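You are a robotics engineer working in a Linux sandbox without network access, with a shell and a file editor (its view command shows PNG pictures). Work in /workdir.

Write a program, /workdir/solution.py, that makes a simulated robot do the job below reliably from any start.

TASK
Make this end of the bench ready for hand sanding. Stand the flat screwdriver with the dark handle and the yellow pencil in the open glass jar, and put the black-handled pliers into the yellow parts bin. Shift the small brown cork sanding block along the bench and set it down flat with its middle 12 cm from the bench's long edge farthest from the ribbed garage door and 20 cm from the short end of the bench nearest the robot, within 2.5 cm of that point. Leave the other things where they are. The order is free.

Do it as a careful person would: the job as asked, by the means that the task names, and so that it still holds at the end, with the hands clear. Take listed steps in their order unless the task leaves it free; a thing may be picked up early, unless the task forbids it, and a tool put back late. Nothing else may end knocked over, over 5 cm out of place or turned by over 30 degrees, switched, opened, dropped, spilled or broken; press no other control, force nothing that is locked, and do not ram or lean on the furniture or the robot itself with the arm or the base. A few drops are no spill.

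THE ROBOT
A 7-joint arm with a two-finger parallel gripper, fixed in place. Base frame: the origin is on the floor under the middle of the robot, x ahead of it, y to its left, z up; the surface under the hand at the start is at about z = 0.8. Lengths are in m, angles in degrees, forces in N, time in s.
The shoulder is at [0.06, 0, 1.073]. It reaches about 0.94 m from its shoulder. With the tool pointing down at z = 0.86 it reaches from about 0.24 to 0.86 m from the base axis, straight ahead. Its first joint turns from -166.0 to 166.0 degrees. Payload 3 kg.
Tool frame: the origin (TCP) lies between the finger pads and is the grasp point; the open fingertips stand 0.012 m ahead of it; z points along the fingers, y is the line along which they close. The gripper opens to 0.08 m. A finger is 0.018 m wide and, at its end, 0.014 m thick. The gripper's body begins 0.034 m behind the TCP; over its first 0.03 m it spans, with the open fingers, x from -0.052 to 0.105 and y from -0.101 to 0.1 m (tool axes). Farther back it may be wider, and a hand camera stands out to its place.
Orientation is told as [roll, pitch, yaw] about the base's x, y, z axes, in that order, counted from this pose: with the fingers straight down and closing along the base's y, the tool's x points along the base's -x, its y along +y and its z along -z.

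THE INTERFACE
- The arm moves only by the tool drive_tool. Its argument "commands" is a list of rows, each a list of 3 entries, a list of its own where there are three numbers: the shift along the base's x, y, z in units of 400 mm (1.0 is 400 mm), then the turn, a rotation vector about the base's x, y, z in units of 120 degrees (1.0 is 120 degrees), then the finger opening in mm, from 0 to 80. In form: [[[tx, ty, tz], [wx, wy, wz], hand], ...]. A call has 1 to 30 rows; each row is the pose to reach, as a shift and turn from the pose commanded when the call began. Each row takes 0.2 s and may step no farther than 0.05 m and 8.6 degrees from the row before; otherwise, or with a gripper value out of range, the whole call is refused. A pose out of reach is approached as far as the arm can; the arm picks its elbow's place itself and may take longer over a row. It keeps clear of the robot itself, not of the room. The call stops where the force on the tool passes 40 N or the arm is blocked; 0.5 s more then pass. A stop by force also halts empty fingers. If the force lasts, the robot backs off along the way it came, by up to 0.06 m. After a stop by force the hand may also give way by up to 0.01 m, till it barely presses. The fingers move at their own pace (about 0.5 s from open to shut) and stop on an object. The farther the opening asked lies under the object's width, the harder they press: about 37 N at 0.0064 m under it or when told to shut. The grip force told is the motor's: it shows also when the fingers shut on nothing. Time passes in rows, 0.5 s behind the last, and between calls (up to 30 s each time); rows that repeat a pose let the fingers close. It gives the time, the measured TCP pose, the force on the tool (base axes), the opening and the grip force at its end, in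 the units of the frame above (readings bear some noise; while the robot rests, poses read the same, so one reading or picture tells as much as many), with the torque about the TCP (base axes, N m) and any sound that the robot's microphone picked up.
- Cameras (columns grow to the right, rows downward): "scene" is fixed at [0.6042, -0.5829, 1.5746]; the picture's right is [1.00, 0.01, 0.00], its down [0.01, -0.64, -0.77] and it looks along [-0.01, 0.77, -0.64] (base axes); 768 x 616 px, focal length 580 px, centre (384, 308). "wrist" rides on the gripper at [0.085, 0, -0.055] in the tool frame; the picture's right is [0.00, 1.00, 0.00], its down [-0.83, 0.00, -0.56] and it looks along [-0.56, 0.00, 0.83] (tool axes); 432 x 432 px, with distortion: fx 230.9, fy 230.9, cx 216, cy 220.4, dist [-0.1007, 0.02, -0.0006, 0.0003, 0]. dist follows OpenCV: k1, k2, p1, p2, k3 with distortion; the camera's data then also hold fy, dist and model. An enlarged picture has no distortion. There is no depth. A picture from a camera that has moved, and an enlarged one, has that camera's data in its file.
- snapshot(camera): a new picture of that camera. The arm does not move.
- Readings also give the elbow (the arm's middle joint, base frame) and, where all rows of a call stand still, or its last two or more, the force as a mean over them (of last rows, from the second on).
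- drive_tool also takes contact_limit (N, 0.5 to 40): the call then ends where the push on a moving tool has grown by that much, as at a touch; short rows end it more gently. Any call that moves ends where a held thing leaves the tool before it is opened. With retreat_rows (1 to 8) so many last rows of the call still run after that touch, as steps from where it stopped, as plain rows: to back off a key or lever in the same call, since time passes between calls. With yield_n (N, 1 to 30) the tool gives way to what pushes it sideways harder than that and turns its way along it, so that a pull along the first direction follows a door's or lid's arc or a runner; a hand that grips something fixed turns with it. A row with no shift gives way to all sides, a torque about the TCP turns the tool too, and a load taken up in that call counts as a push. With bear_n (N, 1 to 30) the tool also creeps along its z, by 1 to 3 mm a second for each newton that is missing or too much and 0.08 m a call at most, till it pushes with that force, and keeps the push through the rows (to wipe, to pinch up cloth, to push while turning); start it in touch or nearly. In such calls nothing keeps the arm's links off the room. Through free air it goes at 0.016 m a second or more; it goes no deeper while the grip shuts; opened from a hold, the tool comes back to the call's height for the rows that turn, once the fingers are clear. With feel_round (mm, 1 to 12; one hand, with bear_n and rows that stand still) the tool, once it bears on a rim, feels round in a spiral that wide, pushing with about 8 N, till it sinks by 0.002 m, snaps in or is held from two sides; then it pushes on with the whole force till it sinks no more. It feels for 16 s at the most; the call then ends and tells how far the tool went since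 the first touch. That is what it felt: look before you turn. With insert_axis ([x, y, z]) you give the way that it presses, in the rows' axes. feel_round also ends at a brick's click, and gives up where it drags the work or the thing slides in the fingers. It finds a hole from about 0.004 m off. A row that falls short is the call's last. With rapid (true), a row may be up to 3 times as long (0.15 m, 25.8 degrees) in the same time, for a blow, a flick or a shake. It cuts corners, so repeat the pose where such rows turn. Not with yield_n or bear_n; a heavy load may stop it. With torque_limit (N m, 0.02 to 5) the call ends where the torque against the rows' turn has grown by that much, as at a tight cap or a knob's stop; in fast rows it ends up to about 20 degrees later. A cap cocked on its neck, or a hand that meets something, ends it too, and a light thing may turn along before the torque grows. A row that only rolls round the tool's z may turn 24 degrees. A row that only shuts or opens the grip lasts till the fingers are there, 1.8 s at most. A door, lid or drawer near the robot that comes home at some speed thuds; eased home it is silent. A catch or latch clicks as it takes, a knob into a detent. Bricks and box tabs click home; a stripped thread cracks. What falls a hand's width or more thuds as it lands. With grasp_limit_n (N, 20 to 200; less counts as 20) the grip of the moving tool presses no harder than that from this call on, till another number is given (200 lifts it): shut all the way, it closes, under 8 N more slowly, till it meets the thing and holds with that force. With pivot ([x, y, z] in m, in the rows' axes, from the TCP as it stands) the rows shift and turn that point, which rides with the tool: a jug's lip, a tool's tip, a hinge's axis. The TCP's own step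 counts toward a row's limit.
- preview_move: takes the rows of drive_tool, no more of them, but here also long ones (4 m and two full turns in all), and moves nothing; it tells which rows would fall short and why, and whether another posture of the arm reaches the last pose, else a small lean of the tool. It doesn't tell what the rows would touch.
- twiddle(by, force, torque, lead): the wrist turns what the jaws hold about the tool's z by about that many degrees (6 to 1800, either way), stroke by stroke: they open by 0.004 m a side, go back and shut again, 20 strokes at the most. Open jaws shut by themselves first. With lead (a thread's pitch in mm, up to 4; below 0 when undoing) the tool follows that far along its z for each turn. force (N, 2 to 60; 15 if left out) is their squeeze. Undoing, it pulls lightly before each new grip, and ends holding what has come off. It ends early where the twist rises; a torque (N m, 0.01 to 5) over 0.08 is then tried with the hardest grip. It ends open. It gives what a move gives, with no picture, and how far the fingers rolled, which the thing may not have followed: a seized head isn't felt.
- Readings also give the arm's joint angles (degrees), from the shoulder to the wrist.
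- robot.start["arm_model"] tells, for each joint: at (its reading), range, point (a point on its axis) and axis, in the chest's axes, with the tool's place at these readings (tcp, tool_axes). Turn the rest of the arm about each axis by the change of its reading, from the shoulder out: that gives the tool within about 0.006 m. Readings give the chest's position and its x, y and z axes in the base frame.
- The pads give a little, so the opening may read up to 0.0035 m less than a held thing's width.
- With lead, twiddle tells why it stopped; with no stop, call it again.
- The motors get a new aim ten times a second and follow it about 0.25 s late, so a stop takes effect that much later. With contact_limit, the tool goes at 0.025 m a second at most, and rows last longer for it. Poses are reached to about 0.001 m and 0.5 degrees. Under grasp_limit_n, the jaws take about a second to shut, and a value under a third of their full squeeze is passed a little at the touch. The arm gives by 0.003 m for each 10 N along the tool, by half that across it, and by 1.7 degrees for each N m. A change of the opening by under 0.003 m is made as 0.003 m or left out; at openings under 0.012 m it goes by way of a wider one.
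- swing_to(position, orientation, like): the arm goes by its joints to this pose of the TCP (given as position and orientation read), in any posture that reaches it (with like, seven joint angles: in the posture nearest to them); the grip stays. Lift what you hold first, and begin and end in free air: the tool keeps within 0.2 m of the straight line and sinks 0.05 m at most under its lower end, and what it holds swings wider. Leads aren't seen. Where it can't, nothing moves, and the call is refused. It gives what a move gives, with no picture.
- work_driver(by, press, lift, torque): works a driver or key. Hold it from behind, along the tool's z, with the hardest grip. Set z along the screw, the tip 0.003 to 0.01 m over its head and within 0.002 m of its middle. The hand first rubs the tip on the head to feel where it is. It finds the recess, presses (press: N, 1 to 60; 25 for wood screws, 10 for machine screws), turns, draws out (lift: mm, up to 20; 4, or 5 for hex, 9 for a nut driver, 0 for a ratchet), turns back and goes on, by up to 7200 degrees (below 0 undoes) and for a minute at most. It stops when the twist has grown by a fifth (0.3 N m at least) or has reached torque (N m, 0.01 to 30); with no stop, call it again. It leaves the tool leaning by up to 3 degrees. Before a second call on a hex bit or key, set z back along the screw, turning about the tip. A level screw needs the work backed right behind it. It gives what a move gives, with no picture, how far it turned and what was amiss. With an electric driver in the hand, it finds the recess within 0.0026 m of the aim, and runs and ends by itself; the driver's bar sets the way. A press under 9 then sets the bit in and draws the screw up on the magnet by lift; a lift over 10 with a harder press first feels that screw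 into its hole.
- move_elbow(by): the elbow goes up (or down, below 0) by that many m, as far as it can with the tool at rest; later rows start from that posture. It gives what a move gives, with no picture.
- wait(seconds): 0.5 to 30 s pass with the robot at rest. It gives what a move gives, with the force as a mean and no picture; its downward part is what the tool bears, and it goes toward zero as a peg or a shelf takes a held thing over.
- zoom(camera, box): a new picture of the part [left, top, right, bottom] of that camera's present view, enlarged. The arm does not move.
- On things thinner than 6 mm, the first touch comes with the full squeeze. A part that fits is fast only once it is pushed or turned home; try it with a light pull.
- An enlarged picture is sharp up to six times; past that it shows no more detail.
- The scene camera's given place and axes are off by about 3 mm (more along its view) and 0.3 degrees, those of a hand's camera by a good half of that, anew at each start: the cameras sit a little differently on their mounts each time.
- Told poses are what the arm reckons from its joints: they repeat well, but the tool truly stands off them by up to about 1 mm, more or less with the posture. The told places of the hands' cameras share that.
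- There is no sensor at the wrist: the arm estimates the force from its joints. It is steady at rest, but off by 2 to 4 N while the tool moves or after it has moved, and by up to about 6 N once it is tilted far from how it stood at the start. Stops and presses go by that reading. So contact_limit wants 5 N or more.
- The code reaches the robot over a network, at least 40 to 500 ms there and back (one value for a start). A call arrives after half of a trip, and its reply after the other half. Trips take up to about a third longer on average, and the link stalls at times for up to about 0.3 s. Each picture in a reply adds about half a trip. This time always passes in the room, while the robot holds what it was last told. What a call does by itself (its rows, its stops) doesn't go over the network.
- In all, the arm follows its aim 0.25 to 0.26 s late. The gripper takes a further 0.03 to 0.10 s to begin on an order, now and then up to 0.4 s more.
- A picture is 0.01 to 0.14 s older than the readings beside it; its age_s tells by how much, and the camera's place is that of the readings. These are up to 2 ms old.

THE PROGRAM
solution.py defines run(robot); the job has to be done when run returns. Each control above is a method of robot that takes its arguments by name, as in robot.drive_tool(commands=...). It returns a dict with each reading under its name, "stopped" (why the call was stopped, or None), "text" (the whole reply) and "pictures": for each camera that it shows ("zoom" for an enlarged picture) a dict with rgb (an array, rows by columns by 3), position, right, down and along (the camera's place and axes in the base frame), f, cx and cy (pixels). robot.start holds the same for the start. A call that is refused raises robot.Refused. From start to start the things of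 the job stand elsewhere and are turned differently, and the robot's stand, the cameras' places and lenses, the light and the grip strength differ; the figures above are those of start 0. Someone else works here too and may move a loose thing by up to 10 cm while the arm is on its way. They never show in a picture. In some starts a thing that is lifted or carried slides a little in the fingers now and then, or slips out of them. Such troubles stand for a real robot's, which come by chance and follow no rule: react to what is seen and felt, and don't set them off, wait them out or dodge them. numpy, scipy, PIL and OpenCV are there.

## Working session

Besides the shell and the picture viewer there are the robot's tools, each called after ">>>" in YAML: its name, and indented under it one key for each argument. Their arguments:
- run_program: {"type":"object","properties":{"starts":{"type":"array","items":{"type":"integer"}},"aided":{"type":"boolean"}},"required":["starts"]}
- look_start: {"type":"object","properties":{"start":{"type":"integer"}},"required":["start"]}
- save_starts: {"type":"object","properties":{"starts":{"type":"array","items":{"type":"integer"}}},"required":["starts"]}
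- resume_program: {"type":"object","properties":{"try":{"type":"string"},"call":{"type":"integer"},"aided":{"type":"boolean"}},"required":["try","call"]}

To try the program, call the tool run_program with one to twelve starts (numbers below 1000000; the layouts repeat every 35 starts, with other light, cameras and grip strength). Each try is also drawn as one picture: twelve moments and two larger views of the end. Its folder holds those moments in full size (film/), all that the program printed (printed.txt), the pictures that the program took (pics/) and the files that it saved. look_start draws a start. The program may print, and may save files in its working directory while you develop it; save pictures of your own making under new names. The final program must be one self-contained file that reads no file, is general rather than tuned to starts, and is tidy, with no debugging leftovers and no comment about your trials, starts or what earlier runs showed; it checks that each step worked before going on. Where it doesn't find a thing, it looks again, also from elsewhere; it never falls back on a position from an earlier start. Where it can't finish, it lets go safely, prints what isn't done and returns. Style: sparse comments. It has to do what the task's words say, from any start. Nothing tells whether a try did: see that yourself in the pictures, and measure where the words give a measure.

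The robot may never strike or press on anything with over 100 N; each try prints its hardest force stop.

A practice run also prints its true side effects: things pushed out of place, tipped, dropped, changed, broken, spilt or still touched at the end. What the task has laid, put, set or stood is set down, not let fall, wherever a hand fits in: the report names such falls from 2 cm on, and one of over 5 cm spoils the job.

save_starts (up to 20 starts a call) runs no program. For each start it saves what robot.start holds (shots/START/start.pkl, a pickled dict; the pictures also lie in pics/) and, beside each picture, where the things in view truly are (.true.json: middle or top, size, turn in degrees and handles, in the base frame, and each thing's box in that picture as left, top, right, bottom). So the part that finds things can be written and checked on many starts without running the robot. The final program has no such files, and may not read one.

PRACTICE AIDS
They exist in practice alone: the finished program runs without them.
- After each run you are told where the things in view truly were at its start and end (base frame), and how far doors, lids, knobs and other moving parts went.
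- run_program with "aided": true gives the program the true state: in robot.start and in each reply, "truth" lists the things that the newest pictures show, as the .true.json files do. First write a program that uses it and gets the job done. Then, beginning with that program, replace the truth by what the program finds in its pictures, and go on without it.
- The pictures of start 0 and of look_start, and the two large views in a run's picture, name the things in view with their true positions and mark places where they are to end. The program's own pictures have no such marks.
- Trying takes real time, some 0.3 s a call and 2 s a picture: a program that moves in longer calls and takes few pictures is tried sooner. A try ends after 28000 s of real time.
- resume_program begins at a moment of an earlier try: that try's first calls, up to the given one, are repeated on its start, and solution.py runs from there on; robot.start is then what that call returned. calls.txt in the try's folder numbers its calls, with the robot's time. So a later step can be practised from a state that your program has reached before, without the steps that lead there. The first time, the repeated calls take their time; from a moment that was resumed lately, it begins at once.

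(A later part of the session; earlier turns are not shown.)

```bash
cd /workdir && cat src/c_shapes.py && sed -n 1,200p src/d_plan.py
```

```text
# ---------------------------------------------------------------- shapes

def tapered_box(levels, step):
    """Surface points of a solid given as (z, x_low, x_high, y_low, y_high) levels."""
    levels = np.array(levels, float)
    points = []
    for k, (a, b) in enumerate(zip(levels, levels[1:])):
        ts = span(0, 1, step / abs(b[0] - a[0]))
        for t in ts:
            z, x0, x1, y0, y1 = a + t * (b - a)
            x, y = combos(span(x0, x1, step), span(y0, y1, step))
            cap = (k == 0 and t == 0) or (k == len(levels) - 2 and t == 1)
            keep = cap | np.isin(x, (x0, x1)) | np.isin(y, (y0, y1))
            points.append(np.c_[x, y, np.full(len(x), z)][keep])
    return np.vstack(points)


FINGER = tapered_box([(0.012, -0.009, 0.009, 0, 0.0148), (-0.005, -0.009, 0.009, 0, 0.015),
                      (-0.022, -0.0105, 0.0105, 0.012, 0.0265), (-0.034, -0.0105, 0.0105, 0.012, 0.0265)], 0.0065)
PALM = np.vstack([
    tapered_box([(-0.034, -0.019, 0.019, -0.1, 0.1), (-0.05, -0.023, 0.023, -0.104, 0.104)], 0.009),
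    tapered_box([(-0.06, -0.025, 0.025, -0.104, 0.104), (-0.1, -0.032, 0.032, -0.104, 0.104),
                 (-0.16, -0.04, 0.04, -0.1, 0.1)], 0.022)])
FITTINGS = [
    tapered_box([(-0.044, -0.053, -0.03, -0.017, 0.017), (-0.084, -0.053, -0.03, -0.017, 0.017)], 0.01),
    tapered_box([(-0.048, 0.085, 0.1, -0.014, 0.014), (-0.06, 0.073, 0.107, -0.014, 0.014),
                 (-0.09, 0.073, 0.107, -0.014, 0.014)], 0.012),
    np.array([(0.03 + 0.045 * t, y, -0.087 + 0.02 * t) for t in span(0, 1, 0.2) for y in (-0.006, 0.006)]),
    np.vstack([0.048 * circle(14) + z * UP for z in span(-0.1, -0.29, 0.03)])]
HAND_BODY = np.vstack([PALM] + FITTINGS)
PAD_Z = 0.0035
CAMERA = frame(np.array([[0, 1, 0], [-0.829, 0, -0.559], [-0.559, 0, 0.829]]).T, [0.085, 0, -0.055])


def fingers(opening):
    finger = FINGER + [0, opening / 2, 0]
    return [finger, finger * [1, -1, 1]]


def hand_points(opening):
    return np.vstack(fingers(opening) + [HAND_BODY])


class Tool:
    """A long thing made of tubes, each a list of (x, y, radius) stations; +x is its working end."""

    def __init__(self, name, tubes, axis_height, pitch=0.0):
        self.name = name
        self.tubes = [np.array(t, float) for t in tubes]
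        self.resting = shift(z=axis_height) @ turn("y", pitch)
        self.reach = max(t[:, 0].max() for t in self.tubes)
        self.balls = np.vstack([np.c_[[np.interp(span(t[0, 0], t[-1, 0], 0.004), t[:, 0], c) for c in t.T]].T
                                for t in self.tubes])

    def points(self, grow=0.0):
        around = np.roll(circle(8), 1, axis=1)
        return np.vstack([[x, y, 0] + (r + grow) * around for x, y, r in self.balls[::2].tolist() + [self.balls[-1]]])


PENCIL = Tool("pencil", [[(-0.0735, 0, 0.0036), (0.057, 0, 0.0038), (0.0735, 0, 0.0008)]], 0.0037)
SCREWDRIVER = Tool("screwdriver", [[
    (-0.1075, 0, 0.009), (-0.103, 0, 0.0135), (-0.085, 0, 0.0157), (-0.043, 0, 0.0157), (-0.02, 0, 0.0108),
    (-0.006, 0, 0.0125), (0.003, 0, 0.008), (0.005, 0, 0.003), (0.1075, 0, 0.003)]], 0.0125, np.radians(3))
PLIERS = Tool("pliers", [
    [(-0.0865, 0.0205 * k, 0.0058), (-0.04, 0.0208 * k, 0.0062), (-0.01, 0.0185 * k, 0.0066),
     (0.013, 0.0145 * k, 0.0068), (0.016, 0.0135 * k, 0.004), (0.036, 0.007 * k, 0.005),
     (0.069, 0.0062 * k, 0.0062), (0.0865, 0.0035 * k, 0.0035)] for k in (-1, 1)], 0.0075)
PLIERS_HINGE = 0.045
SPREADS = np.radians(span(0, 28, 4))

# Boxes (x_low, x_high, y_low, y_high, height) in the thing's own frame.
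BLOCK_BOXES = [(-BLOCK_LENGTH / 2, BLOCK_LENGTH / 2, -BLOCK_WIDTH / 2, BLOCK_WIDTH / 2, BLOCK_HEIGHT)]
SANDER_BOXES = [(-0.065, 0.122, -0.055, 0.055, 0.05), (-0.02, 0.12, -0.04, 0.04, 0.177),
                (-0.115, 0, -0.022, 0.022, 0.165), (-0.085, 0.138, -0.058, 0.058, 0.026),
                (-0.18, -0.11, -0.012, 0.012, 0.13)]
BIN_BOXES = [(-0.1175, 0.1175, -0.075, -0.068, BIN_HEIGHT), (-0.1175, 0.1175, 0.068, 0.075, BIN_HEIGHT),
             (-0.1175, -0.105, -0.075, 0.075, BIN_HEIGHT), (0.11, 0.1175, -0.075, 0.075, BIN_HEIGHT),
             (-0.1175, 0.1175, -0.075, 0.075, BIN_FLOOR)]


def gaping(rows, spread):
    """Rows (x, y, ...) of the pliers' shape when they lie open by an angle."""
    rows = rows.copy()
    rows[:, 1] += np.sign(rows[:, 1]) * np.tan(spread / 2) * np.abs(rows[:, 0] - PLIERS_HINGE)
    return rows


class Terrain:
    """Heights of whatever the hand has to stay above."""
    CELL, HALF = 0.002, 1.3

    def __init__(self, level=0.0):
        self.heights = np.full((int(2 * self.HALF / self.CELL),) * 2, BENCH_Z + level, np.float32)

    def cells(self, points):
        index = np.clip(((points[..., :2] + self.HALF) / self.CELL).astype(np.int32), 0, len(self.heights) - 1)
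        return index[..., 0], index[..., 1]

    def window(self, pose, radius):
        """The cells round a pose, and their coordinates in its frame."""
        low = np.clip(((pose[:2, 3] - radius + self.HALF) / self.CELL).astype(int), 0, len(self.heights))
        high = np.clip(low + int(2 * radius / self.CELL) + 2, 0, len(self.heights))
        x, y = np.meshgrid(*[(np.arange(a, b) + 0.5) * self.CELL - self.HALF - c
                             for a, b, c in zip(low, high, pose[:2, 3])], indexing="ij")
        c, s = np.cos(heading(pose)), np.sin(heading(pose))
        return self.heights[low[0]:high[0], low[1]:high[1]], c * x + s * y, c * y - s * x

    def add_boxes(self, pose, boxes, side, top):
        cells, x, y = self.window(pose, 1.5 * np.abs(boxes)[:, :4].max() + side)
        for x0, x1, y0, y1, height in boxes:
            inside = np.hypot(x - np.clip(x, x0, x1), y - np.clip(y, y0, y1)) <= side
            cells[inside] = np.maximum(cells[inside], BENCH_Z + height + (top if height > 0.01 else 0))

    def add_ring(self, pose, inner, outer, height):
        cells, x, y = self.window(pose, outer)
        inside = (np.hypot(x, y) >= inner) & (np.hypot(x, y) <= outer)
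        cells[inside] = np.maximum(cells[inside], BENCH_Z + height)

    def add_balls(self, pose, balls, side, top):
        for centre, radius in zip(apply(pose, balls * [1, 1, 0]), balls[:, 2]):
            self.add_ring(shift(*centre), 0, radius + side, centre[2] - BENCH_Z + radius + top)

    def headroom(self, points):
        return points[..., 2] - self.heights[self.cells(points)]

    def clearance(self, points):
        """How far each set of points could sink."""
        return self.headroom(points).min(-1)

    def gap(self, poses, points):
        poses, points = poses.reshape(-1, 4, 4).astype(np.float32), points.astype(np.float32)
        return np.concatenate([self.clearance(apply(poses[k:k + 400], points)) for k in range(0, len(poses), 400)]
                              + [np.zeros(0)])



# ---------------------------------------------------------------- planning

TOOLS = {tool.name: tool for tool in (PENCIL, SCREWDRIVER, PLIERS)}
CONTAINERS = {"pencil": "jar", "screwdriver": "jar", "pliers": "bin"}
HELD_WIDTHS = {"pencil": (0.003, 0.011), "screwdriver": (0.018, 0.036), "pliers": (0.018, 0.062),
               "block": (0.054, 0.074)}
OPEN_TO_TAKE = {"pencil": 0.026, "screwdriver": 0.05, "pliers": 0.076, "block": 0.08}
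OPEN_TO_LEAVE = {"pencil": 0.014, "screwdriver": 0.046, "pliers": 0.066, "block": 0.08}
TRAVEL_HEIGHT, LOW_LIFT = 0.18, 0.015
SAFE_FROM_EDGE = 0.13
PIVOT = np.radians(7)


def body_points(name, grow=0.0):
    if name in TOOLS:
        return TOOLS[name].points(grow)
    x, y = BLOCK_LENGTH / 2 + grow, BLOCK_WIDTH / 2 + grow
    return tapered_box([(0, -x, x, -y, y), (BLOCK_HEIGHT, -x, x, -y, y)], 0.01)


def resting(name):
    return TOOLS[name].resting if name in TOOLS else np.eye(4)


def half_length(name):
    return TOOLS[name].reach if name in TOOLS else BLOCK_LENGTH / 2


def loaded_hand(name, hold):
    return np.vstack([hand_points(OPEN_TO_LEAVE[name]), apply(np.linalg.inv(hold), body_points(name))])


def holds(name, stations, tilts, skews=(0,), offsets=(0,)):
    """Tool poses in the frame of a lying thing, for pads at the stations and fingers leaning by the tilts."""
    station, tilt, skew, offset, flip = combos(stations, np.radians(tilts), np.radians(skews), offsets, (0, np.pi))
    corner = 0.0085 * np.cos(tilt) + 0.009 * np.abs(np.sin(tilt))
    middle = {"pencil": 0, "screwdriver": 0.012, "pliers": 0, "block": 0.015}[name]
    pads = shift(station, offset, np.maximum(middle, corner + 0.001))
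    poses = pads @ turn("z", skew) @ turn("y", -tilt) @ turn("z", flip) @ frame(TOOL_DOWN, PAD_Z * UP)
    return np.linalg.inv(resting(name)) @ poses


# Holds by one end reach down into a container; holds near the middle carry a thing from place to place.
END_HOLDS = {
    "pencil": np.vstack([holds("pencil", [-0.059], [0, 20, 32, 45]), holds("pencil", [0.048], [-32, -45])]),
    "screwdriver": holds("screwdriver", [-0.075], [-15, 0, 15, 30, 42]),
    "pliers": holds("pliers", [-0.066], [0, 15, 30, 42]),
}
LEVEL_HOLDS = {
    "pencil": holds("pencil", [0, -0.03, 0.03, -0.055, 0.05], [0, -20, 20, -40, 40], [0, -20, 20]),
    "screwdriver": holds("screwdriver", [-0.045, -0.08, -0.012], [0, -20, 20, -40, 40], [0, -15, 15]),
    "pliers": np.vstack([holds("pliers", [-0.015, 0.011, -0.04, -0.07], [0, -20, 20, -40, 40], [0, -10, 10]),
                         holds("pliers", [0.05], [0, -20, 20, -40, 40], [0, -15, 15], [0, -0.017, 0.017])]),
    "block": holds("block", [0, -0.022, 0.022, -0.042, 0.042], [0, -15, 15, -30, 30, -43, 43], [0, -9, 9, -16, 16]),
}
# The x, y and z of spots on top of a thing by which it can be dragged, the best first.
TOP_SPOTS = {
    "pencil": ([0, -0.025, 0.025, -0.05, 0.05], [0], [0.0037]),
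    "screwdriver": ([-0.045, -0.065, -0.085], [0], [0.0157]),
    "pliers": ([PLIERS_HINGE, 0.06], [0, -0.007, 0.007], [0.0055]),
    "block": ([0, -0.03, 0.03], [0, -0.015, 0.015], [BLOCK_HEIGHT]),
}


def pads_of(hold):
    return hold[:3, 3] + PAD_Z * hold[:3, 2]


def tilt_of(hold):
    return np.arctan2(hold[0, 2], -hold[2, 2])


def swung(hold, angle):
    """The hold after the thing has turned between the pads; a positive angle lowers its working end."""
    return shift(*pads_of(hold)) @ turn("y", -angle) @ shift(*-pads_of(hold)) @ hold


def aligned(hold):
    """The hold after a tool has lined itself up between the closing pads."""
    x, y, z = pads_of(hold)
    return shift(x, 0, z) @ turn("z", np.arctan(hold[0, 1] / hold[1, 1])) @ shift(-x, -y, -z) @ hold


def easing(places, hold, tip, steeper, pivot):
    """Tool poses that set a thing's tip down and then lower the rest of it round the tip, to places @ hold.

    On the way the thing's slope lessens by steeper, and it turns between the pads by pivot."""
    lead = np.sign(tip) * PIVOT
    share = np.linspace(1, 0, 7).reshape((-1,) + (1,) * (places.ndim - 2))
    poses = places @ shift(tip) @ turn("y", share * (steeper + lead)) @ shift(-tip)
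    return shift(z=0.008 * share ** 4) @ poses @ swung(hold, share * (pivot + lead))


def jar_places(name, hold):
    """Poses of a tool standing on the jar's floor, and how far its middle would sink from each."""
    bearing, lean, foot = combos(np.radians(np.arange(0, 360, 12)), np.radians([-21, -16, -8, 0, 6, 12, 17, 21]),
                                 span(-0.024, 0.024, 0.006))
    end = -np.sign(hold[0, 3])
    poses = (turn("z", bearing) @ shift(foot, 0, JAR_FLOOR + 0.001) @ turn("y", np.pi / 2 - lean)
             @ turn("z", (end < 0) * np.pi) @ shift(-end * TOOLS[name].reach))
    return poses, 0.075 * (np.cos(lean) - np.cos(0.55)) + 0.05 * np.abs(foot)


def bin_places():
    """Poses of the pliers with the nose on the bin's floor, their slopes, and how far their middle would sink."""
    bearing, slope, x, y, roll = combos(np.radians(np.arange(0, 360, 15)),
                                        np.radians([27, 30, 33, 37, 42, 48, 55, 62, 70]),
                                        span(-0.08, 0.08, 0.02), span(-0.04, 0.04, 0.02),
                                        np.radians([-32, -16, 0, 16, 32]))
    noses = shift(x, y, BIN_FLOOR + 0.003) @ turn("z", bearing)
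    poses = noses @ turn("y", slope) @ turn("x", roll) @ shift(-PLIERS.reach)
    handles = np.abs(apply(noses, [(-0.16, 0, 0)])[:, 0, :2]) + 0.02
    leaning = np.clip((handles - [BIN_LENGTH / 2, BIN_WIDTH / 2]).max(1), 0, 0.08)
    return poses, slope, poses[:, 2, 3] + 0.05 * np.hypot(*poses[:, :2, 3].T) + 0.015 * np.abs(roll) + 0.3 * leaning


def cheapest(cost, extra):
    """The least of cost + extra(indices), and its index; extra is worked out only while it can matter."""
    best, order = (np.inf, None), np.argsort(cost)
    for batch in np.split(order, np.arange(200, len(order), 200))[:15]:
        if not len(batch) or cost[batch[0]] >= best[0] - 0.2:
            break
        total = cost[batch] + extra(batch)
        best = least(best, (total.min(), batch[np.argmin(total)]))
    return best


def least(*plans):
    return min(plans, key=lambda plan: plan[0])


class Planner:
    """Chooses holds and tool poses. Costs are in centimetres of fall, or what is judged as bad as that."""

    def __init__(self, kinematics):
        self.kinematics = kinematics
        self.bench = None
        self.things = {}
        self.standing = {}
        self.spread = 0.0
        self.clutter = Terrain()
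        self.failures = []
        self.margin = 0.011

    def terrain(self, without=None, close=None):
        """Everything but one thing, with a margin; a narrow one round the thing that is being worked on."""
        terrain = Terrain()
        for name, pose in self.things.items():
            side, top = (0.004, 0.004) if name == close else (self.margin, 0.7 * self.margin)
            if name == without:
                continue
            if name in TOOLS:
                terrain.add_balls(pose, gaping(TOOLS[name].balls, self.spread * (name == "pliers")),
                                  0.4 * side, 0.4 * top)
            elif name == "block":
                terrain.add_boxes(pose, BLOCK_BOXES, 0.4 * side, 0.4 * top)
            elif name == "jar":
                terrain.add_ring(pose, 0, JAR_RADIUS, JAR_FLOOR)
                terrain.add_ring(pose, JAR_MOUTH - side, JAR_RADIUS + self.margin, JAR_HEIGHT + top)
            else:
                terrain.add_boxes(pose, BIN_BOXES if name == "bin" else SANDER_BOXES, side, top)
        if "screwdriver" in self.standing and without != "screwdriver":
            terrain.add_balls(self.things["jar"] @ self.standing["screwdriver"], SCREWDRIVER.balls, self.margin, 0.01)
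        return terrain

    def canopy(self):
        """The level above which the hand may travel."""
        canopy = Terrain(TRAVEL_HEIGHT)
        if "sander" in self.things:
            canopy.add_boxes(self.things["sander"], SANDER_BOXES, 0.04, 0.03)
        if "screwdriver" in self.standing:
            canopy.add_ring(self.things["jar"], 0, 0.13, 2 * SCREWDRIVER.reach + 0.025)
        return canopy

    def mark_clutter(self, grid, bare):
        """Treat whatever is neither bare bench nor a known thing as a low obstacle."""
        known = self.terrain()
        near = ndimage.binary_dilation(known.heights[known.cells(grid.points)] > BENCH_Z + 0.001, iterations=14)
        blobs = ndimage.binary_dilation(ndimage.binary_opening(~bare & ~near, iterations=4), iterations=12) & ~near
        self.clutter = Terrain()
        self.clutter.heights[self.clutter.cells(grid.points[blobs])] = BENCH_Z + 0.035
        self.clutter.heights = ndimage.maximum_filter(self.clutter.heights, 3)

    def from_edge(self, points):
        local = apply(np.linalg.inv(self.bench), points)
        return np.minimum(local[..., 0], BENCH_WIDTH / 2 - np.abs(local[..., 1]))

    def edge_risk(self, points):
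        """Cost of lifting a thing from where it could bounce off the bench if it fell."""
        return 200 * np.maximum(0, SAFE_FROM_EDGE - self.from_edge(points)) ** 2

    def fits(self, terrain, poses, points):
        """Which of the tool poses are within reach and clear of everything."""
        free = (self.kinematics.stretch(poses) < FULL_STRETCH) & (poses[:, 2, 2] < -0.1)
        for some in (points[::9], points):
            free[free] = terrain.gap(poses[free], some) > 0
        return free
```

```bash
cd /workdir && sed -n 200,440p src/d_plan.py; cat dev/spy.py; tail -20 runs/056_start179/calls.txt | cut -c1-220
```

```text
    def posture(self, terrain, poses, points):
        """Cost of the arm's posture at the poses, and on the way up from them to travel height."""
        q, cost = self.kinematics.solve(poses)
        cost[terrain.clearance(self.kinematics.links(q)) < 0.012] = np.inf
        from_column = np.linalg.norm(apply(poses, HAND_BODY[::5])[..., :2] - self.kinematics.shoulder[:2], axis=-1)
        cost += np.where(from_column.min(1) < 0.14, np.inf, 20 * np.maximum(0, 0.2 - from_column.min(1)))
        good = np.isfinite(cost)
        if good.any():
            lift = np.maximum(0, -self.canopy().gap(poses[good], points))
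            top = self.kinematics.raised(poses[good], lift)
            drawn = np.linalg.norm((top - poses[good])[:, :2, 3], axis=1)
            way = self.kinematics.raised(poses[good][drawn > 0], span(0.15, 1, 0.15)[:, None] * lift[drawn > 0])
            drawn[drawn > 0] += np.where(terrain.gap(way, points).reshape(len(way), -1).min(0) < 0, np.inf, 0)
            cost[good] = np.maximum(cost[good], self.kinematics.solve(top, q[good])[1]) + 10 * drawn
        for failure in self.failures:
            distance, angle = apart(failure, poses)
            cost += 2.5 * ((distance < 0.03) & (angle < 0.25))
        return cost

    def reaching(self, name, poses, terrain):
        """Cost of bringing the open hand down to each of the poses."""
        cost = np.full(len(poses), np.inf)
        points = hand_points(OPEN_TO_TAKE[name])
        free = self.fits(terrain, poses, points)
        if free.any():
            cluttered = self.clutter.gap(poses[free], HAND_BODY) < 0
            cost[free] = self.posture(terrain, poses[free], points) + 1.5 * cluttered
        return cost

    def taking(self, name, options):
        return self.reaching(name, self.things[name] @ options, self.terrain(close=name))

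    def inward(self, name, place, tool):
        """The tool pose, just off the bench, to which a thing near an edge had best be drawn before it is lifted."""
        offsets = np.vstack([distance * circle(24) for distance in span(0.02, 0.16, 0.02)])
        points = np.array([place[:3, 3], tool[:3, 3]])
        cost = self.edge_risk(points + offsets[:, None]).sum(1) + np.linalg.norm(offsets, axis=1)
        useful = cost < self.edge_risk(points).sum() - 0.05
        offsets, cost = offsets[useful], cost[useful]
        terrain, hand, body = self.terrain(), hand_points(OPEN_TO_TAKE[name]), body_points(name, 0.004)
        for share in span(0.125, 1, 0.125):
            moves = shift(*(share * offsets).T)
            poses, places = shift(z=LOW_LIFT) @ moves @ tool, shift(z=0.008) @ moves @ place
            cost += 0.02 * (self.clutter.gap(places, body) < 0)
            free = self.fits(terrain, poses, hand) & (terrain.gap(places, body) > 0)
            offsets, cost, poses = offsets[free], cost[free], poses[free]
        if not len(poses):
            return None
        posture = self.posture(terrain, np.vstack([poses, [tool]]), hand)
        cost += 0.3 * np.maximum(0, posture[:-1] - min(posture[-1], 3))
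        return poses[np.argmin(cost)] if np.isfinite(cost.min()) else None

    def dragging(self, name):
        """A hold that bears on a thing with the shut fingertips, and the pull that draws it out into the open."""
        place, hand, terrain = self.things[name], hand_points(0), self.terrain(name)
        x, y, z, spin, tilt = combos(*TOP_SPOTS[name], np.radians(np.arange(0, 360, 20)), np.radians(span(-40, 40, 10)))
        options = (shift(x, y, z) @ turn("z", spin) @ turn("y", tilt) @ frame(TOOL_DOWN, 0)
                   @ shift(0.009 * np.sign(tilt), 0, -0.012))
        usable = self.fits(terrain, place @ options, hand)
        hold_cost = np.where(usable, np.abs(tilt) + 20 * np.hypot(x - x[0], 3 * y), np.inf)
        hold_cost[usable] += self.posture(terrain, place @ options[usable], hand)

        pulls = np.vstack([distance * circle(16) for distance in (0.05, 0.08, 0.11)])
        moves = shift(*np.multiply.outer(pulls.T, span(0, 1, 0.25)))
        scrapes = (terrain.headroom(apply(moves @ place, body_points(name))) < -0.004).sum(-1)
        ends = apply(place, [(x[0], 0, z[0])]) + pulls
        crowding = terrain.headroom(ends[:, None] + np.vstack([r * circle(32) for r in span(0.03, 0.13, 0.02)])) < 0
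        pull_cost = 30 * crowding.mean(1) + 2 * self.edge_risk(ends) + 5 * np.linalg.norm(pulls, axis=1)
        p, k = combos(np.flatnonzero(scrapes.max(1) <= scrapes[:, 0]), np.flatnonzero(np.isfinite(hold_cost)))

        def on_the_way(some):
            poses = moves[p[some]] @ place @ options[k[some], None]
            free = self.fits(terrain, poses.reshape(-1, 4, 4), hand).reshape(len(some), -1).all(1)
            return np.where(free, self.posture(terrain, poses[:, -1], hand), np.inf)

        total, at = cheapest(pull_cost[p] + hold_cost[k], on_the_way)
        if np.isinf(total):
            raise Trouble(f"found no way to draw the {name} into the open")
        return options[k[at]], pulls[p[at]]

    def into_jar(self, name, hold):
        """Cost and way of standing a tool in the jar: tip through the middle of the mouth, then as deep as can be."""
        terrain = self.terrain(name, "jar")
        poses, settle = jar_places(name, hold)
        poses, cost = self.things["jar"] @ poses, 100 * settle
        if name == "screwdriver" and "pencil" in self.standing:
            pencil = apply(self.things["jar"] @ self.standing["pencil"], body_points("pencil"))
            handle = apply(poses, [(-0.02, 0, 0)])[:, 0]
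            cost += 60 * np.maximum(0, 0.035 - np.linalg.norm((handle - pencil[pencil[:, 2].argmax()])[:, :2], axis=1))
        tools = shift(z=-0.004) @ poses @ hold
        gap = np.maximum(0, -terrain.gap(tools, hand_points(OPEN_TO_LEAVE[name])))
        tools = shift(z=gap) @ tools
        tips = tools @ np.linalg.inv(hold) @ shift(-np.sign(hold[0, 3]) * TOOLS[name].reach)
        entries = shift(*(self.things["jar"] @ shift(z=JAR_HEIGHT - 0.01) - tips)[:, :3, 3].T) @ tools
        ways = np.array([entries, shift(z=0.03) @ tools, tools])
        fits = (gap < 0.045) & (self.kinematics.stretch(ways).max(0) < FULL_STRETCH) & (tools[:, 2, 2] < -0.1)
        fits[fits] = terrain.gap(shift(z=0.012) @ poses[fits], body_points(name, 0.003)) > 0
        cost, k = cheapest(np.where(fits, cost + 150 * gap, np.inf), lambda some: np.maximum(
            self.posture(terrain, entries[some], loaded_hand(name, hold)),
            self.posture(terrain, tools[some], hand_points(OPEN_TO_LEAVE[name]))))
        return cost, None if k is None else ways[:, k]

    def into_bin(self, hold, hang, may_sag):
        """Cost and last stretch of the way that lays the pliers in the bin; they sag at slopes under hang."""
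        terrain, hand = self.terrain("pliers", "bin"), hand_points(OPEN_TO_LEAVE["pliers"])
        body = body_points("pliers", 0.003)[::3]
        places, slopes, settle = bin_places()
        places = self.things["bin"] @ places
        steeper = np.maximum(PIVOT, hang - slopes)
        best = (np.inf, None)
        sags, pivots = ([0, 20, 40] if may_sag else [0], [7, 22, 37, 55]) if hang else ([0], [7])
        for sag, pivot in zip(*np.radians(combos(sags, pivots))):
            first, last = swung(hold, sag), swung(hold, sag - pivot)
            cost = 100 * settle + sag + 0.3 * pivot
            k = np.flatnonzero((cost < best[0]) & ((sag == 0) | (steeper > PIVOT)))
            k = k[self.fits(terrain, places[k] @ last, hand)]
            k = k[terrain.gap(shift(z=0.012) @ places[k], body) > 0]
            ways = easing(places[k], last, PLIERS.reach, steeper[k], pivot)
            fits = terrain.gap(shift(z=0.004) @ ways[0] @ np.linalg.inv(first), body) > 0
            for poses in ways[:-1:2]:
                fits[fits] = self.fits(terrain, poses[fits], hand)
            total, at = cheapest(np.where(fits, cost[k], np.inf), lambda some: np.maximum(
                self.posture(terrain, ways[0, some], loaded_hand("pliers", first)),
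                self.posture(terrain, ways[-1, some], hand)))
            if total < best[0]:
                best = (total, ways[:, at])
        return best

    def putting(self, name, hold, hang=0.0, may_sag=False):
        return self.into_bin(hold, hang, may_sag) if name == "pliers" else self.into_jar(name, hold)

    def free_places(self, name, around):
        """Poses on the bench, round the given points, at which the thing could lie, and the cost of each."""
        x, y, angle = combos(span(-0.12, 0.12, 0.04), span(-0.12, 0.12, 0.04), np.radians(np.arange(0, 360, 20)))
        poses = np.vstack([flat(point[0] + x, point[1] + y, angle) for point in around])
        near, far = (body_points(name, grow)[::3] * [1, 1, 0] + 0.0015 * UP for grow in (0.012, 0.035))
        terrain = self.terrain(name)
        poses = poses[(self.from_edge(apply(poses, near)).min(1) > 0.025) & (terrain.gap(poses, near) > 0)]
        cost = 4 * (self.clutter.gap(poses, near) < 0) + (terrain.gap(poses, far) < 0) + self.edge_risk(poses[:, :3, 3])
        return poses @ resting(name), cost + 3 * np.linalg.norm(poses[:, :3, 3] - around[0], axis=1)

    def carrying(self, name, places, place_cost):
        """Moving a thing level to one of the places: cost, hold and place."""
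        options, terrain = LEVEL_HOLDS[name], self.terrain(name)
        skew, tilt, station, offset = np.abs(options[:, (0, 0, 0, 1), (1, 2, 3, 3)]).T
        take_cost = self.taking(name, options) + 6 * skew + 0.5 * tilt + 15 * station + 80 * offset
        if name == "pliers":  # a grip on the handles shuts them, one on the head does not
            take_cost += 20 * self.spread * (options[:, 0, 3] > 0.03)
        best = (np.inf, None, None)
        for k in np.argsort(take_cost):
            if not len(places) or take_cost[k] + np.min(place_cost) >= best[0] - 0.05:
                break
            hold = aligned(options[k]) if name in TOOLS else options[k]
            total = take_cost[k] + place_cost + self.reaching(name, places @ hold, terrain)
            best = least(best, (total.min(), options[k], places[np.argmin(total)]))
        return best

    def laying(self, name, level, sag, places, cost):
        """The last stretch of the way that lays a thing, sagged or not, on the bench; it ends a little too low."""
        terrain, hand = self.terrain(), hand_points(OPEN_TO_TAKE[name])
        if abs(sag) > PIVOT:
            ways = easing(places, level, np.sign(sag) * half_length(name), sag, sag)
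            cost = cost + 3 * self.edge_risk(ways[0, :, :3, 3])
        else:
            ways = shift(z=[[0.02], [0]]) @ places @ level
        fits = terrain.gap(shift(z=0.005) @ places, body_points(name)) > 0
        for poses in ways:
            fits[fits] = self.fits(terrain, shift(z=0.003) @ poses[fits], hand)
        total, k = cheapest(np.where(fits, cost, np.inf), lambda some: np.maximum(
            self.posture(terrain, ways[0, some], hand), self.posture(terrain, ways[-1, some], hand)))
        if k is None or np.isinf(total):
            raise Trouble(f"found no room to set the {name} down")
        return np.vstack([ways[:, k], shift(z=[-0.008]) @ ways[-1, k]])

    def for_tool(self, name, spare, may_move):
        """The hold to take a tool by, and the places to lay it first if it cannot go straight in."""
        options = END_HOLDS[name]
        put = np.array([self.putting(name, hold)[0] for hold in options])
        direct = put + self.taking(name, options)
        plan = (direct.min(), options[np.argmin(direct)], None)
        if may_move and direct.min() > put.min() + 3:
            places, cost = self.free_places(name, [spare, self.things[name][:3, 3]])
            terrain = self.terrain(name)
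            cost += np.min([put[k] + self.reaching(name, places @ options[k], terrain) for k in np.argsort(put)[:4]], 0)
            few = np.argsort(cost)[:200]
            total, hold, _ = self.carrying(name, places[few], cost[few] + 1.5)
            plan = least(plan, (total, hold, (places[few], cost[few])))
        if np.isinf(plan[0]):
            raise Stuck(f"found no way to bring the {name} into the {CONTAINERS[name]}")
        return plan[1:]

    def for_block(self, goal):
        """The hold to take the block by, and its poses at the goal; it had best lie along the bench."""
        angle = np.radians(np.arange(0, 360, 15))
        places = flat(*goal[:2], heading(self.bench) + angle)
        free = self.terrain("block").gap(shift(z=0.001) @ places, body_points("block")) > 0
        places, cost = places[free], 0.3 * np.abs(np.sin(angle[free]))
        total, hold, _ = self.carrying("block", places, cost)
        if np.isinf(total):
            raise Stuck("found no way to bring the block to its place")
        return hold, (places, cost)

    def viewpoint(self, spot, roll):
        """A tool pose from which the wrist camera looks down on a spot."""
        lean, spin, distance = combos(np.radians(span(-20, 50, 10)), roll + np.radians(span(-40, 40, 20)), (0.42, 0.48))
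        poses = (shift(*spot) @ turn("z", self.kinematics.bearing(spot)) @ turn("y", -lean) @ turn("z", spin)
                 @ shift(z=distance) @ turn("y", np.radians(15)) @ frame(TOOL_DOWN, 0) @ shift(*-CAMERA[:3, 3]))
        cost = self.kinematics.solve(poses)[1] + 3 * lean ** 2 + 0.5 * (spin - roll) ** 2
        cost += 20 * np.maximum(0, 0.3 - np.linalg.norm(poses[:, :2, 3] - self.kinematics.shoulder[:2], axis=1))
        cost[apply(poses, HAND_BODY)[..., 2].min(1) < BENCH_Z + 0.26] = np.inf
        return poses[np.argmin(cost)] if np.isfinite(cost.min()) else None

    def route(self, start, joints, goal, points):
        """Poses up from the start and across, at travel height, to above the goal."""
        canopy = self.canopy()

        def lifted(poses, seeds):
            for _ in range(2):
                poses = self.kinematics.raised(poses, np.maximum(0, -canopy.gap(poses, points)))
            q, cost = self.kinematics.solve(poses, seeds)
            low_links = np.maximum(0, -0.015 - canopy.clearance(self.kinematics.links(q)))
            return self.kinematics.raised(poses, low_links), q, cost

        ends, q, _ = lifted(np.array([start, goal]), np.vstack([joints, self.kinematics.solve(goal[None])[0]]))
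        t = np.linspace(0, 1, int(np.abs(q[1] - q[0]).max() / 0.12 + apart(*ends)[0] / 0.08) + 2)[:, None]
        seeds = q[0] + t * (q[1] - q[0])
        by_joints = self.kinematics.forward(seeds)[0]
        by_joints[[0, -1]] = ends
        straight = by_joints.copy()
        straight[:, :3, 3] = ends[0, :3, 3] + t * (ends[1, :3, 3] - ends[0, :3, 3])
        offset = straight[:, :2, 3] - self.kinematics.shoulder[:2]
        radius = np.linalg.norm(offset, axis=1, keepdims=True)
        straight[:, :2, 3] += unit(offset) * np.maximum(0, min(radius[0, 0], radius[-1, 0], 0.38) - radius)
        path, _, cost = lifted(straight, seeds)
        if np.isinf(cost[1:-1]).any():
            path = lifted(by_joints, seeds)[0]
        heights = path[:, 2, 3]
        path[1:-1] = self.kinematics.raised(path, ndimage.maximum_filter1d(heights, 3) - heights)[1:-1]
        return path, q[1]


import pickle, time, traceback
TN={'pencil':'pencil','screwdriver':'flat screwdriver','pliers':'pliers','block':'sanding block','jar':'brush jar','bin':'parts bin','sander':'sheet sander'}
OUT=[]; SPY=None; PICS=[]; STATES=[]
def packed(p): return dict(p,rgb=cv2.imencode('.png',p['rgb'])[1])
def log(*a): OUT.append(' '.join(str(x) for x in a))
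def note(name,pose,*sc):
    w=SPY and SPY.t.get(TN.get(name.split()[0])); e=''
    if w: e='err '+str(((pose[:2,3]-w['centre'][:2])*1000).round())
    log('   see',name,pose[:3,3].round(3),round(float(np.degrees(heading(pose)))),e,np.round(sc,2))
def note_hold(name,a,b):
    f=lambda h:f"{(np.linalg.inv(h)[:3,3]*1000).round()} {np.degrees(np.arctan2(h[0,2],h[0,0])):.0f}"
    log('   hold',name,f(a),'->',f(b))
def note_text(t): log('  ',t)
class Spy:
    def __init__(s,r): s.r=r; s.start=r.start; s.Refused=r.Refused; s.t={x['name']:x for x in r.start.get('truth',[])}; s.n=0; s.job=None
    def __getattr__(s,k):
        def f(**a):
            o=getattr(s.r,k)(**a); s.n+=1; held=s.job and s.job.load and s.job.load.name
            for x in o.get('truth',[]):
                old=s.t.get(x['name'])
                if old and 'centre' in x and x['name']!=TN.get(held) and np.linalg.norm(np.subtract(old['centre'],x['centre']))>.003: log('   MOVED',x['name'],old['centre'],x['centre'],old.get('yaw'),x.get('yaw'),'tilt',x.get('tilt'))
                s.t[x['name']]=x
            if o.get('pictures') and s.job:
                arm=s.job.arm
                PICS.append(dict(n=s.n,cam=a['camera'],pic=packed(list(o['pictures'].values())[0]),pose=arm.pose,q=arm.joints,opening=arm.opening,truth=dict(s.t),things=dict(s.job.things),held=s.job.load and (s.job.load.name,s.job.load.hold)))
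            if k in('snapshot','zoom'): return o
            if 'position' in o:
                w=s.t.get(TN.get(held)); m=''
                if w:
                    R=Rotation.from_euler('xyz',o['orientation'],degrees=True).as_matrix()@TOOL_DOWN
                    m=f"{held} t{w['tilt']} inhand {(R.T@(np.array(w['centre'])-o['position'])*1000).round(0)}"
                log(s.n,k[:5],o['time'],np.round(o['position'],3).tolist(),'q',np.round(o['joint angles']).astype(int).tolist(),'F',o['wrist_force'][2],'op',o['opening'],m,(o['stopped'] or '')[:90],o.get('sound') or '')
            return o
        return f
def run(robot):
    global SPY
    import faulthandler; faulthandler.enable()
    t0=time.process_time(); SPY=Spy(robot); job=Job(SPY); SPY.job=job
    import builtins
    def p(*a):
        log('PRINT',*a); builtins.print(*a); pl=job.planner
        STATES.append(dict(n=SPY.n,msg=a,things=dict(pl.things),standing=dict(pl.standing),failures=list(pl.failures),margin=pl.margin,load=job.load and dict(vars(job.load)),goal=job.goal))
    globals()['print']=p
    for m in ('take','put_in','lay','confirm','survey','put_aside','drag'):
        def wrap(m=m,f=getattr(job,m)):
            def g(*a): log('==',m,*[x for x in a if isinstance(x,str)],f'cpu {time.process_time()-t0:.0f}'); return f(*a)
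            return g
        setattr(job,m,wrap())
    for m,tag in (('search',''),('track',''),('in_jar',' in jar')):
        def wrap(tag=tag,f=getattr(Finder,m)):
            def g(self,*a):
                r=f(self,*a)
                if r[0] is not None and (tag or len(a)!=4): note(self.name+tag,*r)
                return r
            return g
        setattr(Finder,m,wrap())
    rh,lo=job.recheck_hold,job.lower
    def rh2(v): h=job.load.hold; r=rh(v); note_hold(job.load.name,h,job.load.hold); return r
    def lo2(w,*a):
        r=lo(w,*a)
        if job.load: note_text(f'put {job.load.name}: cost 0 left {r:.3f}')
        return r
    job.recheck_hold,job.lower=rh2,lo2
    ev=job.evidence_inside
    def ev2(n,v): e=ev(n,v); log('   dark share' if n=='pliers' else '   evidence',f'{e:.2f}'); return e
    job.evidence_inside=ev2
    if globals().get('FAKE'):
        rng=np.random.default_rng(int(abs(robot.start['position'][0])*1e4+robot.start['pictures']['scene']['rgb'].sum())%10000); seen=set()
        def fake(n):
            if n in seen or rng.random()<.25: seen.add(n); return
            seen.add(n); pl=job.planner; T=pl.terrain(n); p=job.things[n]
            P=(np.vstack([x.points for x in PARTS[n]]) if n in('bin','jar') else body_points(n))*[1,1,0]
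            for _ in range(200):
                a=rng.uniform(0,6.28); q=shift(*(rng.uniform(.04,.1)*np.array([np.cos(a),np.sin(a),0])))@slide(p,np.array([[0,0,rng.uniform(-.5,.5)*(n!='jar')]]))[0]
                Q=apply(q,P); Q[:,2]=BENCH_Z+.002
                if T.clearance(Q)>0 and pl.from_edge(Q).min()>.01 and pl.clutter.clearance(Q)>0: job.things[n]=q; log('== FAKE',n,((q-p)[:2,3]*1000).round()); return
        take,put_in=job.take,job.put_in
        job.take=lambda n,c:(fake(n),take(n,c))[1]
        job.put_in=lambda:(fake(CONTAINERS[job.load.name]),put_in())[1]
    if globals().get('DROPS'):
        rng=np.random.default_rng(int(abs(robot.start['position'][0])*1e4+robot.start['pictures']['scene']['rgb'].sum())%10000+DROPS); count={}; follow=job.arm.follow; plan={}
        def f2(poses,step=0.035,**o):
            load=job.load
            if load is None or o or step!=0.035: return follow(poses,step,**o)
            if id(load) not in plan: plan[id(load)]=[load,rng.uniform(.04,.2) if count.get(load.name,0)<{'pliers':3,'block':1,'pencil':1,'screwdriver':1}[load.name] else 99]
            pl_=plan[id(load)]; last=job.arm.aim
            for k,p in enumerate(poses):
                pl_[1]-=apart(last,p)[0]; last=p
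                if pl_[1]<0 and p[2,3]>.84:
                    follow(poses[:k+1],step); count[load.name]=count.get(load.name,0)+1; log('== DROP',load.name,job.arm.pose[:3,3].round(2))
                    job.arm.grip=min(.08,job.arm.opening+.008); follow([job.arm.aim]*4); job.arm.grip=0; follow([job.arm.aim]*4)
                    SPY.snapshot(camera='scene'); w=SPY.t[TN[load.name]]; log('== LANDED',f"z{w['centre'][2]}t{w['tilt']}"); return None
            return follow(poses,step)
        job.arm.follow=f2
    if globals().get('HELD'):
        H=pickle.loads(bytes.fromhex(HELD)); job.goal=H['goal']; job.planner.bench=H['bench']; job.things.update(H['things']); job.planner.standing.update(H['standing']); job.done|=set(H['standing']); job.tours=1
        for k,(e,c) in H['cams'].items(): job.eyes.cameras[k].error,job.eyes.cameras[k].bench_colour=e,c
        job.arm.grip=0; job.load=Load('pliers',H['load']['origin'],H['load']['origin']@H['load']['taken'],H['load']['width'])
        job.recheck_hold(job.eyes.look(job.arm.pose[:3,3]-.1*UP,.2)); job.put_aside()
    try: job.run()
    except Exception: log(traceback.format_exc()); raise
    finally:
        log('goal',job.goal,'cpu',round(time.process_time()-t0),'MB',__import__('resource').getrusage(0).ru_maxrss//1024)
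        open('log.txt','w').write('\n'.join(OUT))
        pickle.dump(dict(pics=PICS,states=STATES,goal=job.goal,bench=job.planner.bench,cams={k:(c.error,c.bench_colour) for k,c in job.eyes.cameras.items()},start={k:v for k,v in robot.start.items() if k!='pictures'}),open('pics.pkl','wb'))
_ds=door_side
def door_side(views,bench):
    ribs={}
    for side in (-1,1):
        grid = Grid(bench, (-0.3, 1.5), sorted((0.46 * side, 1.2 * side)), 0.005); counts=[]
        for view in views:
            slope = np.gradient(masked_blur(view.sample(view.light, grid.points), 1), axis=0)
            line = np.nansum(np.clip(slope / 0.03, -1, 1), 1) / np.maximum(np.isfinite(slope).sum(1), 80)
            counts.append(ndimage.label(line > 0.5)[1] + ndimage.label(line < -0.5)[1])
        ribs[side]=counts
    r=_ds(views,bench); log('   door',ribs,r); return r
212 478.9 s snapshot
213 479.2 s zoom
214 481.1 s drive_tool
215 482.4 s drive_tool
216 485.5 s drive_tool
217 485.7 s snapshot
218 486.0 s zoom
219 492.2 s drive_tool
220 493.5 s drive_tool
221 495.0 s move_elbow
222 495.2 s snapshot
223 495.4 s zoom
224 502.9 s drive_tool
225 506.4 s drive_tool
226 507.9 s drive_tool
227 509.7 s drive_tool
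228 511.0 s drive_tool
229 513.3 s drive_tool
230 513.5 s snapshot
231 513.8 s zoom
```

```bash
cd /workdir && sed -n 155,172p runs/056_start179/calls.txt | cut -c1-220; grep -n "" runs/056_start179/log.txt | sed -n 95,150p | cut -c1-220; cat runs/056_start179/printed.txt | cut -c1-400; ls runs/056_start179
```

```text
155 366.3 s zoom
156 368.2 s drive_tool
157 369.5 s drive_tool
158 371.9 s drive_tool
159 373.8 s drive_tool
160 377.1 s drive_tool
161 378.6 s drive_tool
162 382.6 s drive_tool
163 382.8 s snapshot
164 383.1 s zoom
165 384.3 s drive_tool
166 387.0 s drive_tool
167 388.5 s drive_tool
168 389.8 s drive_tool
169 391.3 s drive_tool
170 391.5 s snapshot
171 391.8 s zoom
172 399.2 s drive_tool
95:   hold screwdriver [-64.  -0.  42.] 147 -> [-64.  -0.  42.] 147
96:100 drive 433.7 [0.422, 0.736, 1.124] q [65, 41, 14, 69, -87, 69, -76] F 1.1 op 0.0314 screwdriver t105 inhand [-65.  -1.  42.]  
97:101 drive 440.4 [0.434, 0.738, 1.067] q [65, 45, 12, 70, -90, 67, -71] F 2.2 op 0.0314 screwdriver t105 inhand [-65.  -1.  41.]  
98:102 drive 447.3 [0.446, 0.739, 1.009] q [64, 51, 13, 68, -93, 66, -67] F 1.3 op 0.0314 screwdriver t105 inhand [-65.  -1.  41.]  
99:103 drive 451.0 [0.446, 0.739, 0.982] q [64, 53, 12, 68, -94, 66, -65] F 3.3 op 0.0314 screwdriver t105 inhand [-65.  -1.  41.]  
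100:   put screwdriver: cost 0 left 0.002
101:   see jar [0.472 0.742 0.8  ] 90 err [-0. -1.] [0.46]
102:   hold screwdriver [-64.  -0.  42.] 147 -> [-63.  -0.  40.] 147
103:   MOVED flat screwdriver [0.465, 0.742, 0.908] [0.473, 0.744, 0.903] 9.0 9.0 tilt 113
104:106 drive 453.5 [0.446, 0.739, 0.981] q [64, 53, 12, 68, -94, 66, -65] F 0.5 op 0.0462   
105:107 drive 454.8 [0.446, 0.739, 1.001] q [64, 51, 13, 68, -93, 66, -66] F 0.8 op 0.0462   
106:108 drive 456.3 [0.446, 0.739, 1.078] q [64, 46, 14, 68, -90, 67, -73] F 0.8 op 0.0462   
107:== confirm screwdriver cpu 33
108:   see screwdriver in jar [0.47  0.748 0.907] 4 err [-3.  4.] [0.61]
109:   evidence 2.76
110:   see block [0.36  0.732 0.8  ] -90 err [-0.  1.] [0.68]
111:== take block cpu 33
112:113 drive 464.5 [0.36, 0.689, 1.055] q [37, 35, 38, 83, -22, 54, -4] F -0.8 op 0.08   
113:   see block [0.36  0.732 0.8  ] -90 err [-0.  1.] [0.82]
114:116 drive 473.2 [0.36, 0.688, 0.879] q [41, 47, 31, 89, -28, 37, 0] F -0.4 op 0.08   
115:   see block [0.36  0.732 0.8  ] -91 err [-0.  1.] [0.65]
116:119 drive 476.6 [0.36, 0.688, 0.83] q [42, 52, 28, 88, -30, 33, 1] F 0.3 op 0.08   
117:120 drive 478.7 [0.36, 0.688, 0.819] q [43, 53, 28, 87, -30, 32, 1] F 0.1 op 0.08   
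118:123 drive 481.1 [0.36, 0.688, 0.819] q [43, 53, 28, 87, -30, 32, 1] F -0.6 op 0.065   
119:124 drive 482.4 [0.36, 0.688, 0.837] q [42, 51, 28, 88, -30, 33, 1] F -2.3 op 0.065 block t0 inhand [-40.   6.  15.]  
120:125 drive 485.5 [0.36, 0.688, 1.06] q [37, 35, 38, 82, -21, 55, -4] F -0.5 op 0.0648 block t0 inhand [-40.   7.  15.]  
121:   hold block [-36.   7.  29.] -15 -> [-36.   7.  29.] -15
122:== lay cpu 34
123:128 drive 492.2 [0.145, 0.488, 1.009] q [-3, 26, 89, 123, -25, 72, -142] F -1.8 op 0.0648 block t4 inhand [-40.   6.  15.]  
124:129 drive 493.5 [0.119, 0.463, 0.999] q [-4, 31, 93, 126, -29, 75, -155] F -1.0 op 0.0648 block t0 inhand [-40.   7.  15.]  
125:130 move_ 495.0 [0.119, 0.463, 0.999] q [-7, 8, 92, 127, -8, 68, -172] F -1.5 op 0.0648 block t0 inhand [-40.   7.  14.]  
126:   hold block [-36.   7.  29.] -15 -> [-36.   7.  29.] -15
127:133 drive 502.9 [0.118, 0.462, 0.839] q [25, 31, 56, 131, -32, 53, -155] F -1.0 op 0.0648 block t0 inhand [-41.   6.  15.]  
128:134 drive 506.4 [0.119, 0.463, 0.819] q [28, 34, 53, 130, -35, 51, -153] F 1.1 op 0.0646 block t0 inhand [-41.   6.  15.] stopped in row 14: the force on the tool changed by as much as was asked; the commanded po 
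129:135 drive 507.9 [0.119, 0.463, 0.819] q [28, 34, 53, 130, -35, 51, -153] F -0.7 op 0.0646 block t0 inhand [-41.   6.  15.]  
130:   put block: cost 0 left 0.008
131:136 drive 509.7 [0.119, 0.463, 0.819] q [28, 34, 53, 130, -35, 51, -153] F -0.2 op 0.0797   
132:137 drive 511.0 [0.119, 0.463, 0.838] q [25, 31, 56, 131, -33, 52, -155] F -1.0 op 0.0797   
133:138 drive 513.3 [0.118, 0.464, 0.994] q [-5, 10, 89, 128, -10, 68, -170] F -0.8 op 0.0797   
134:   see block [0.118 0.419 0.8  ] 89 err [0. 0.] [0.88]
135:goal [0.11898195 0.42018205 0.8       ] cpu 34 MB 203
calls.txt
film
film.png
log.txt
pics
pics.pkl
printed.txt
solution.py
```

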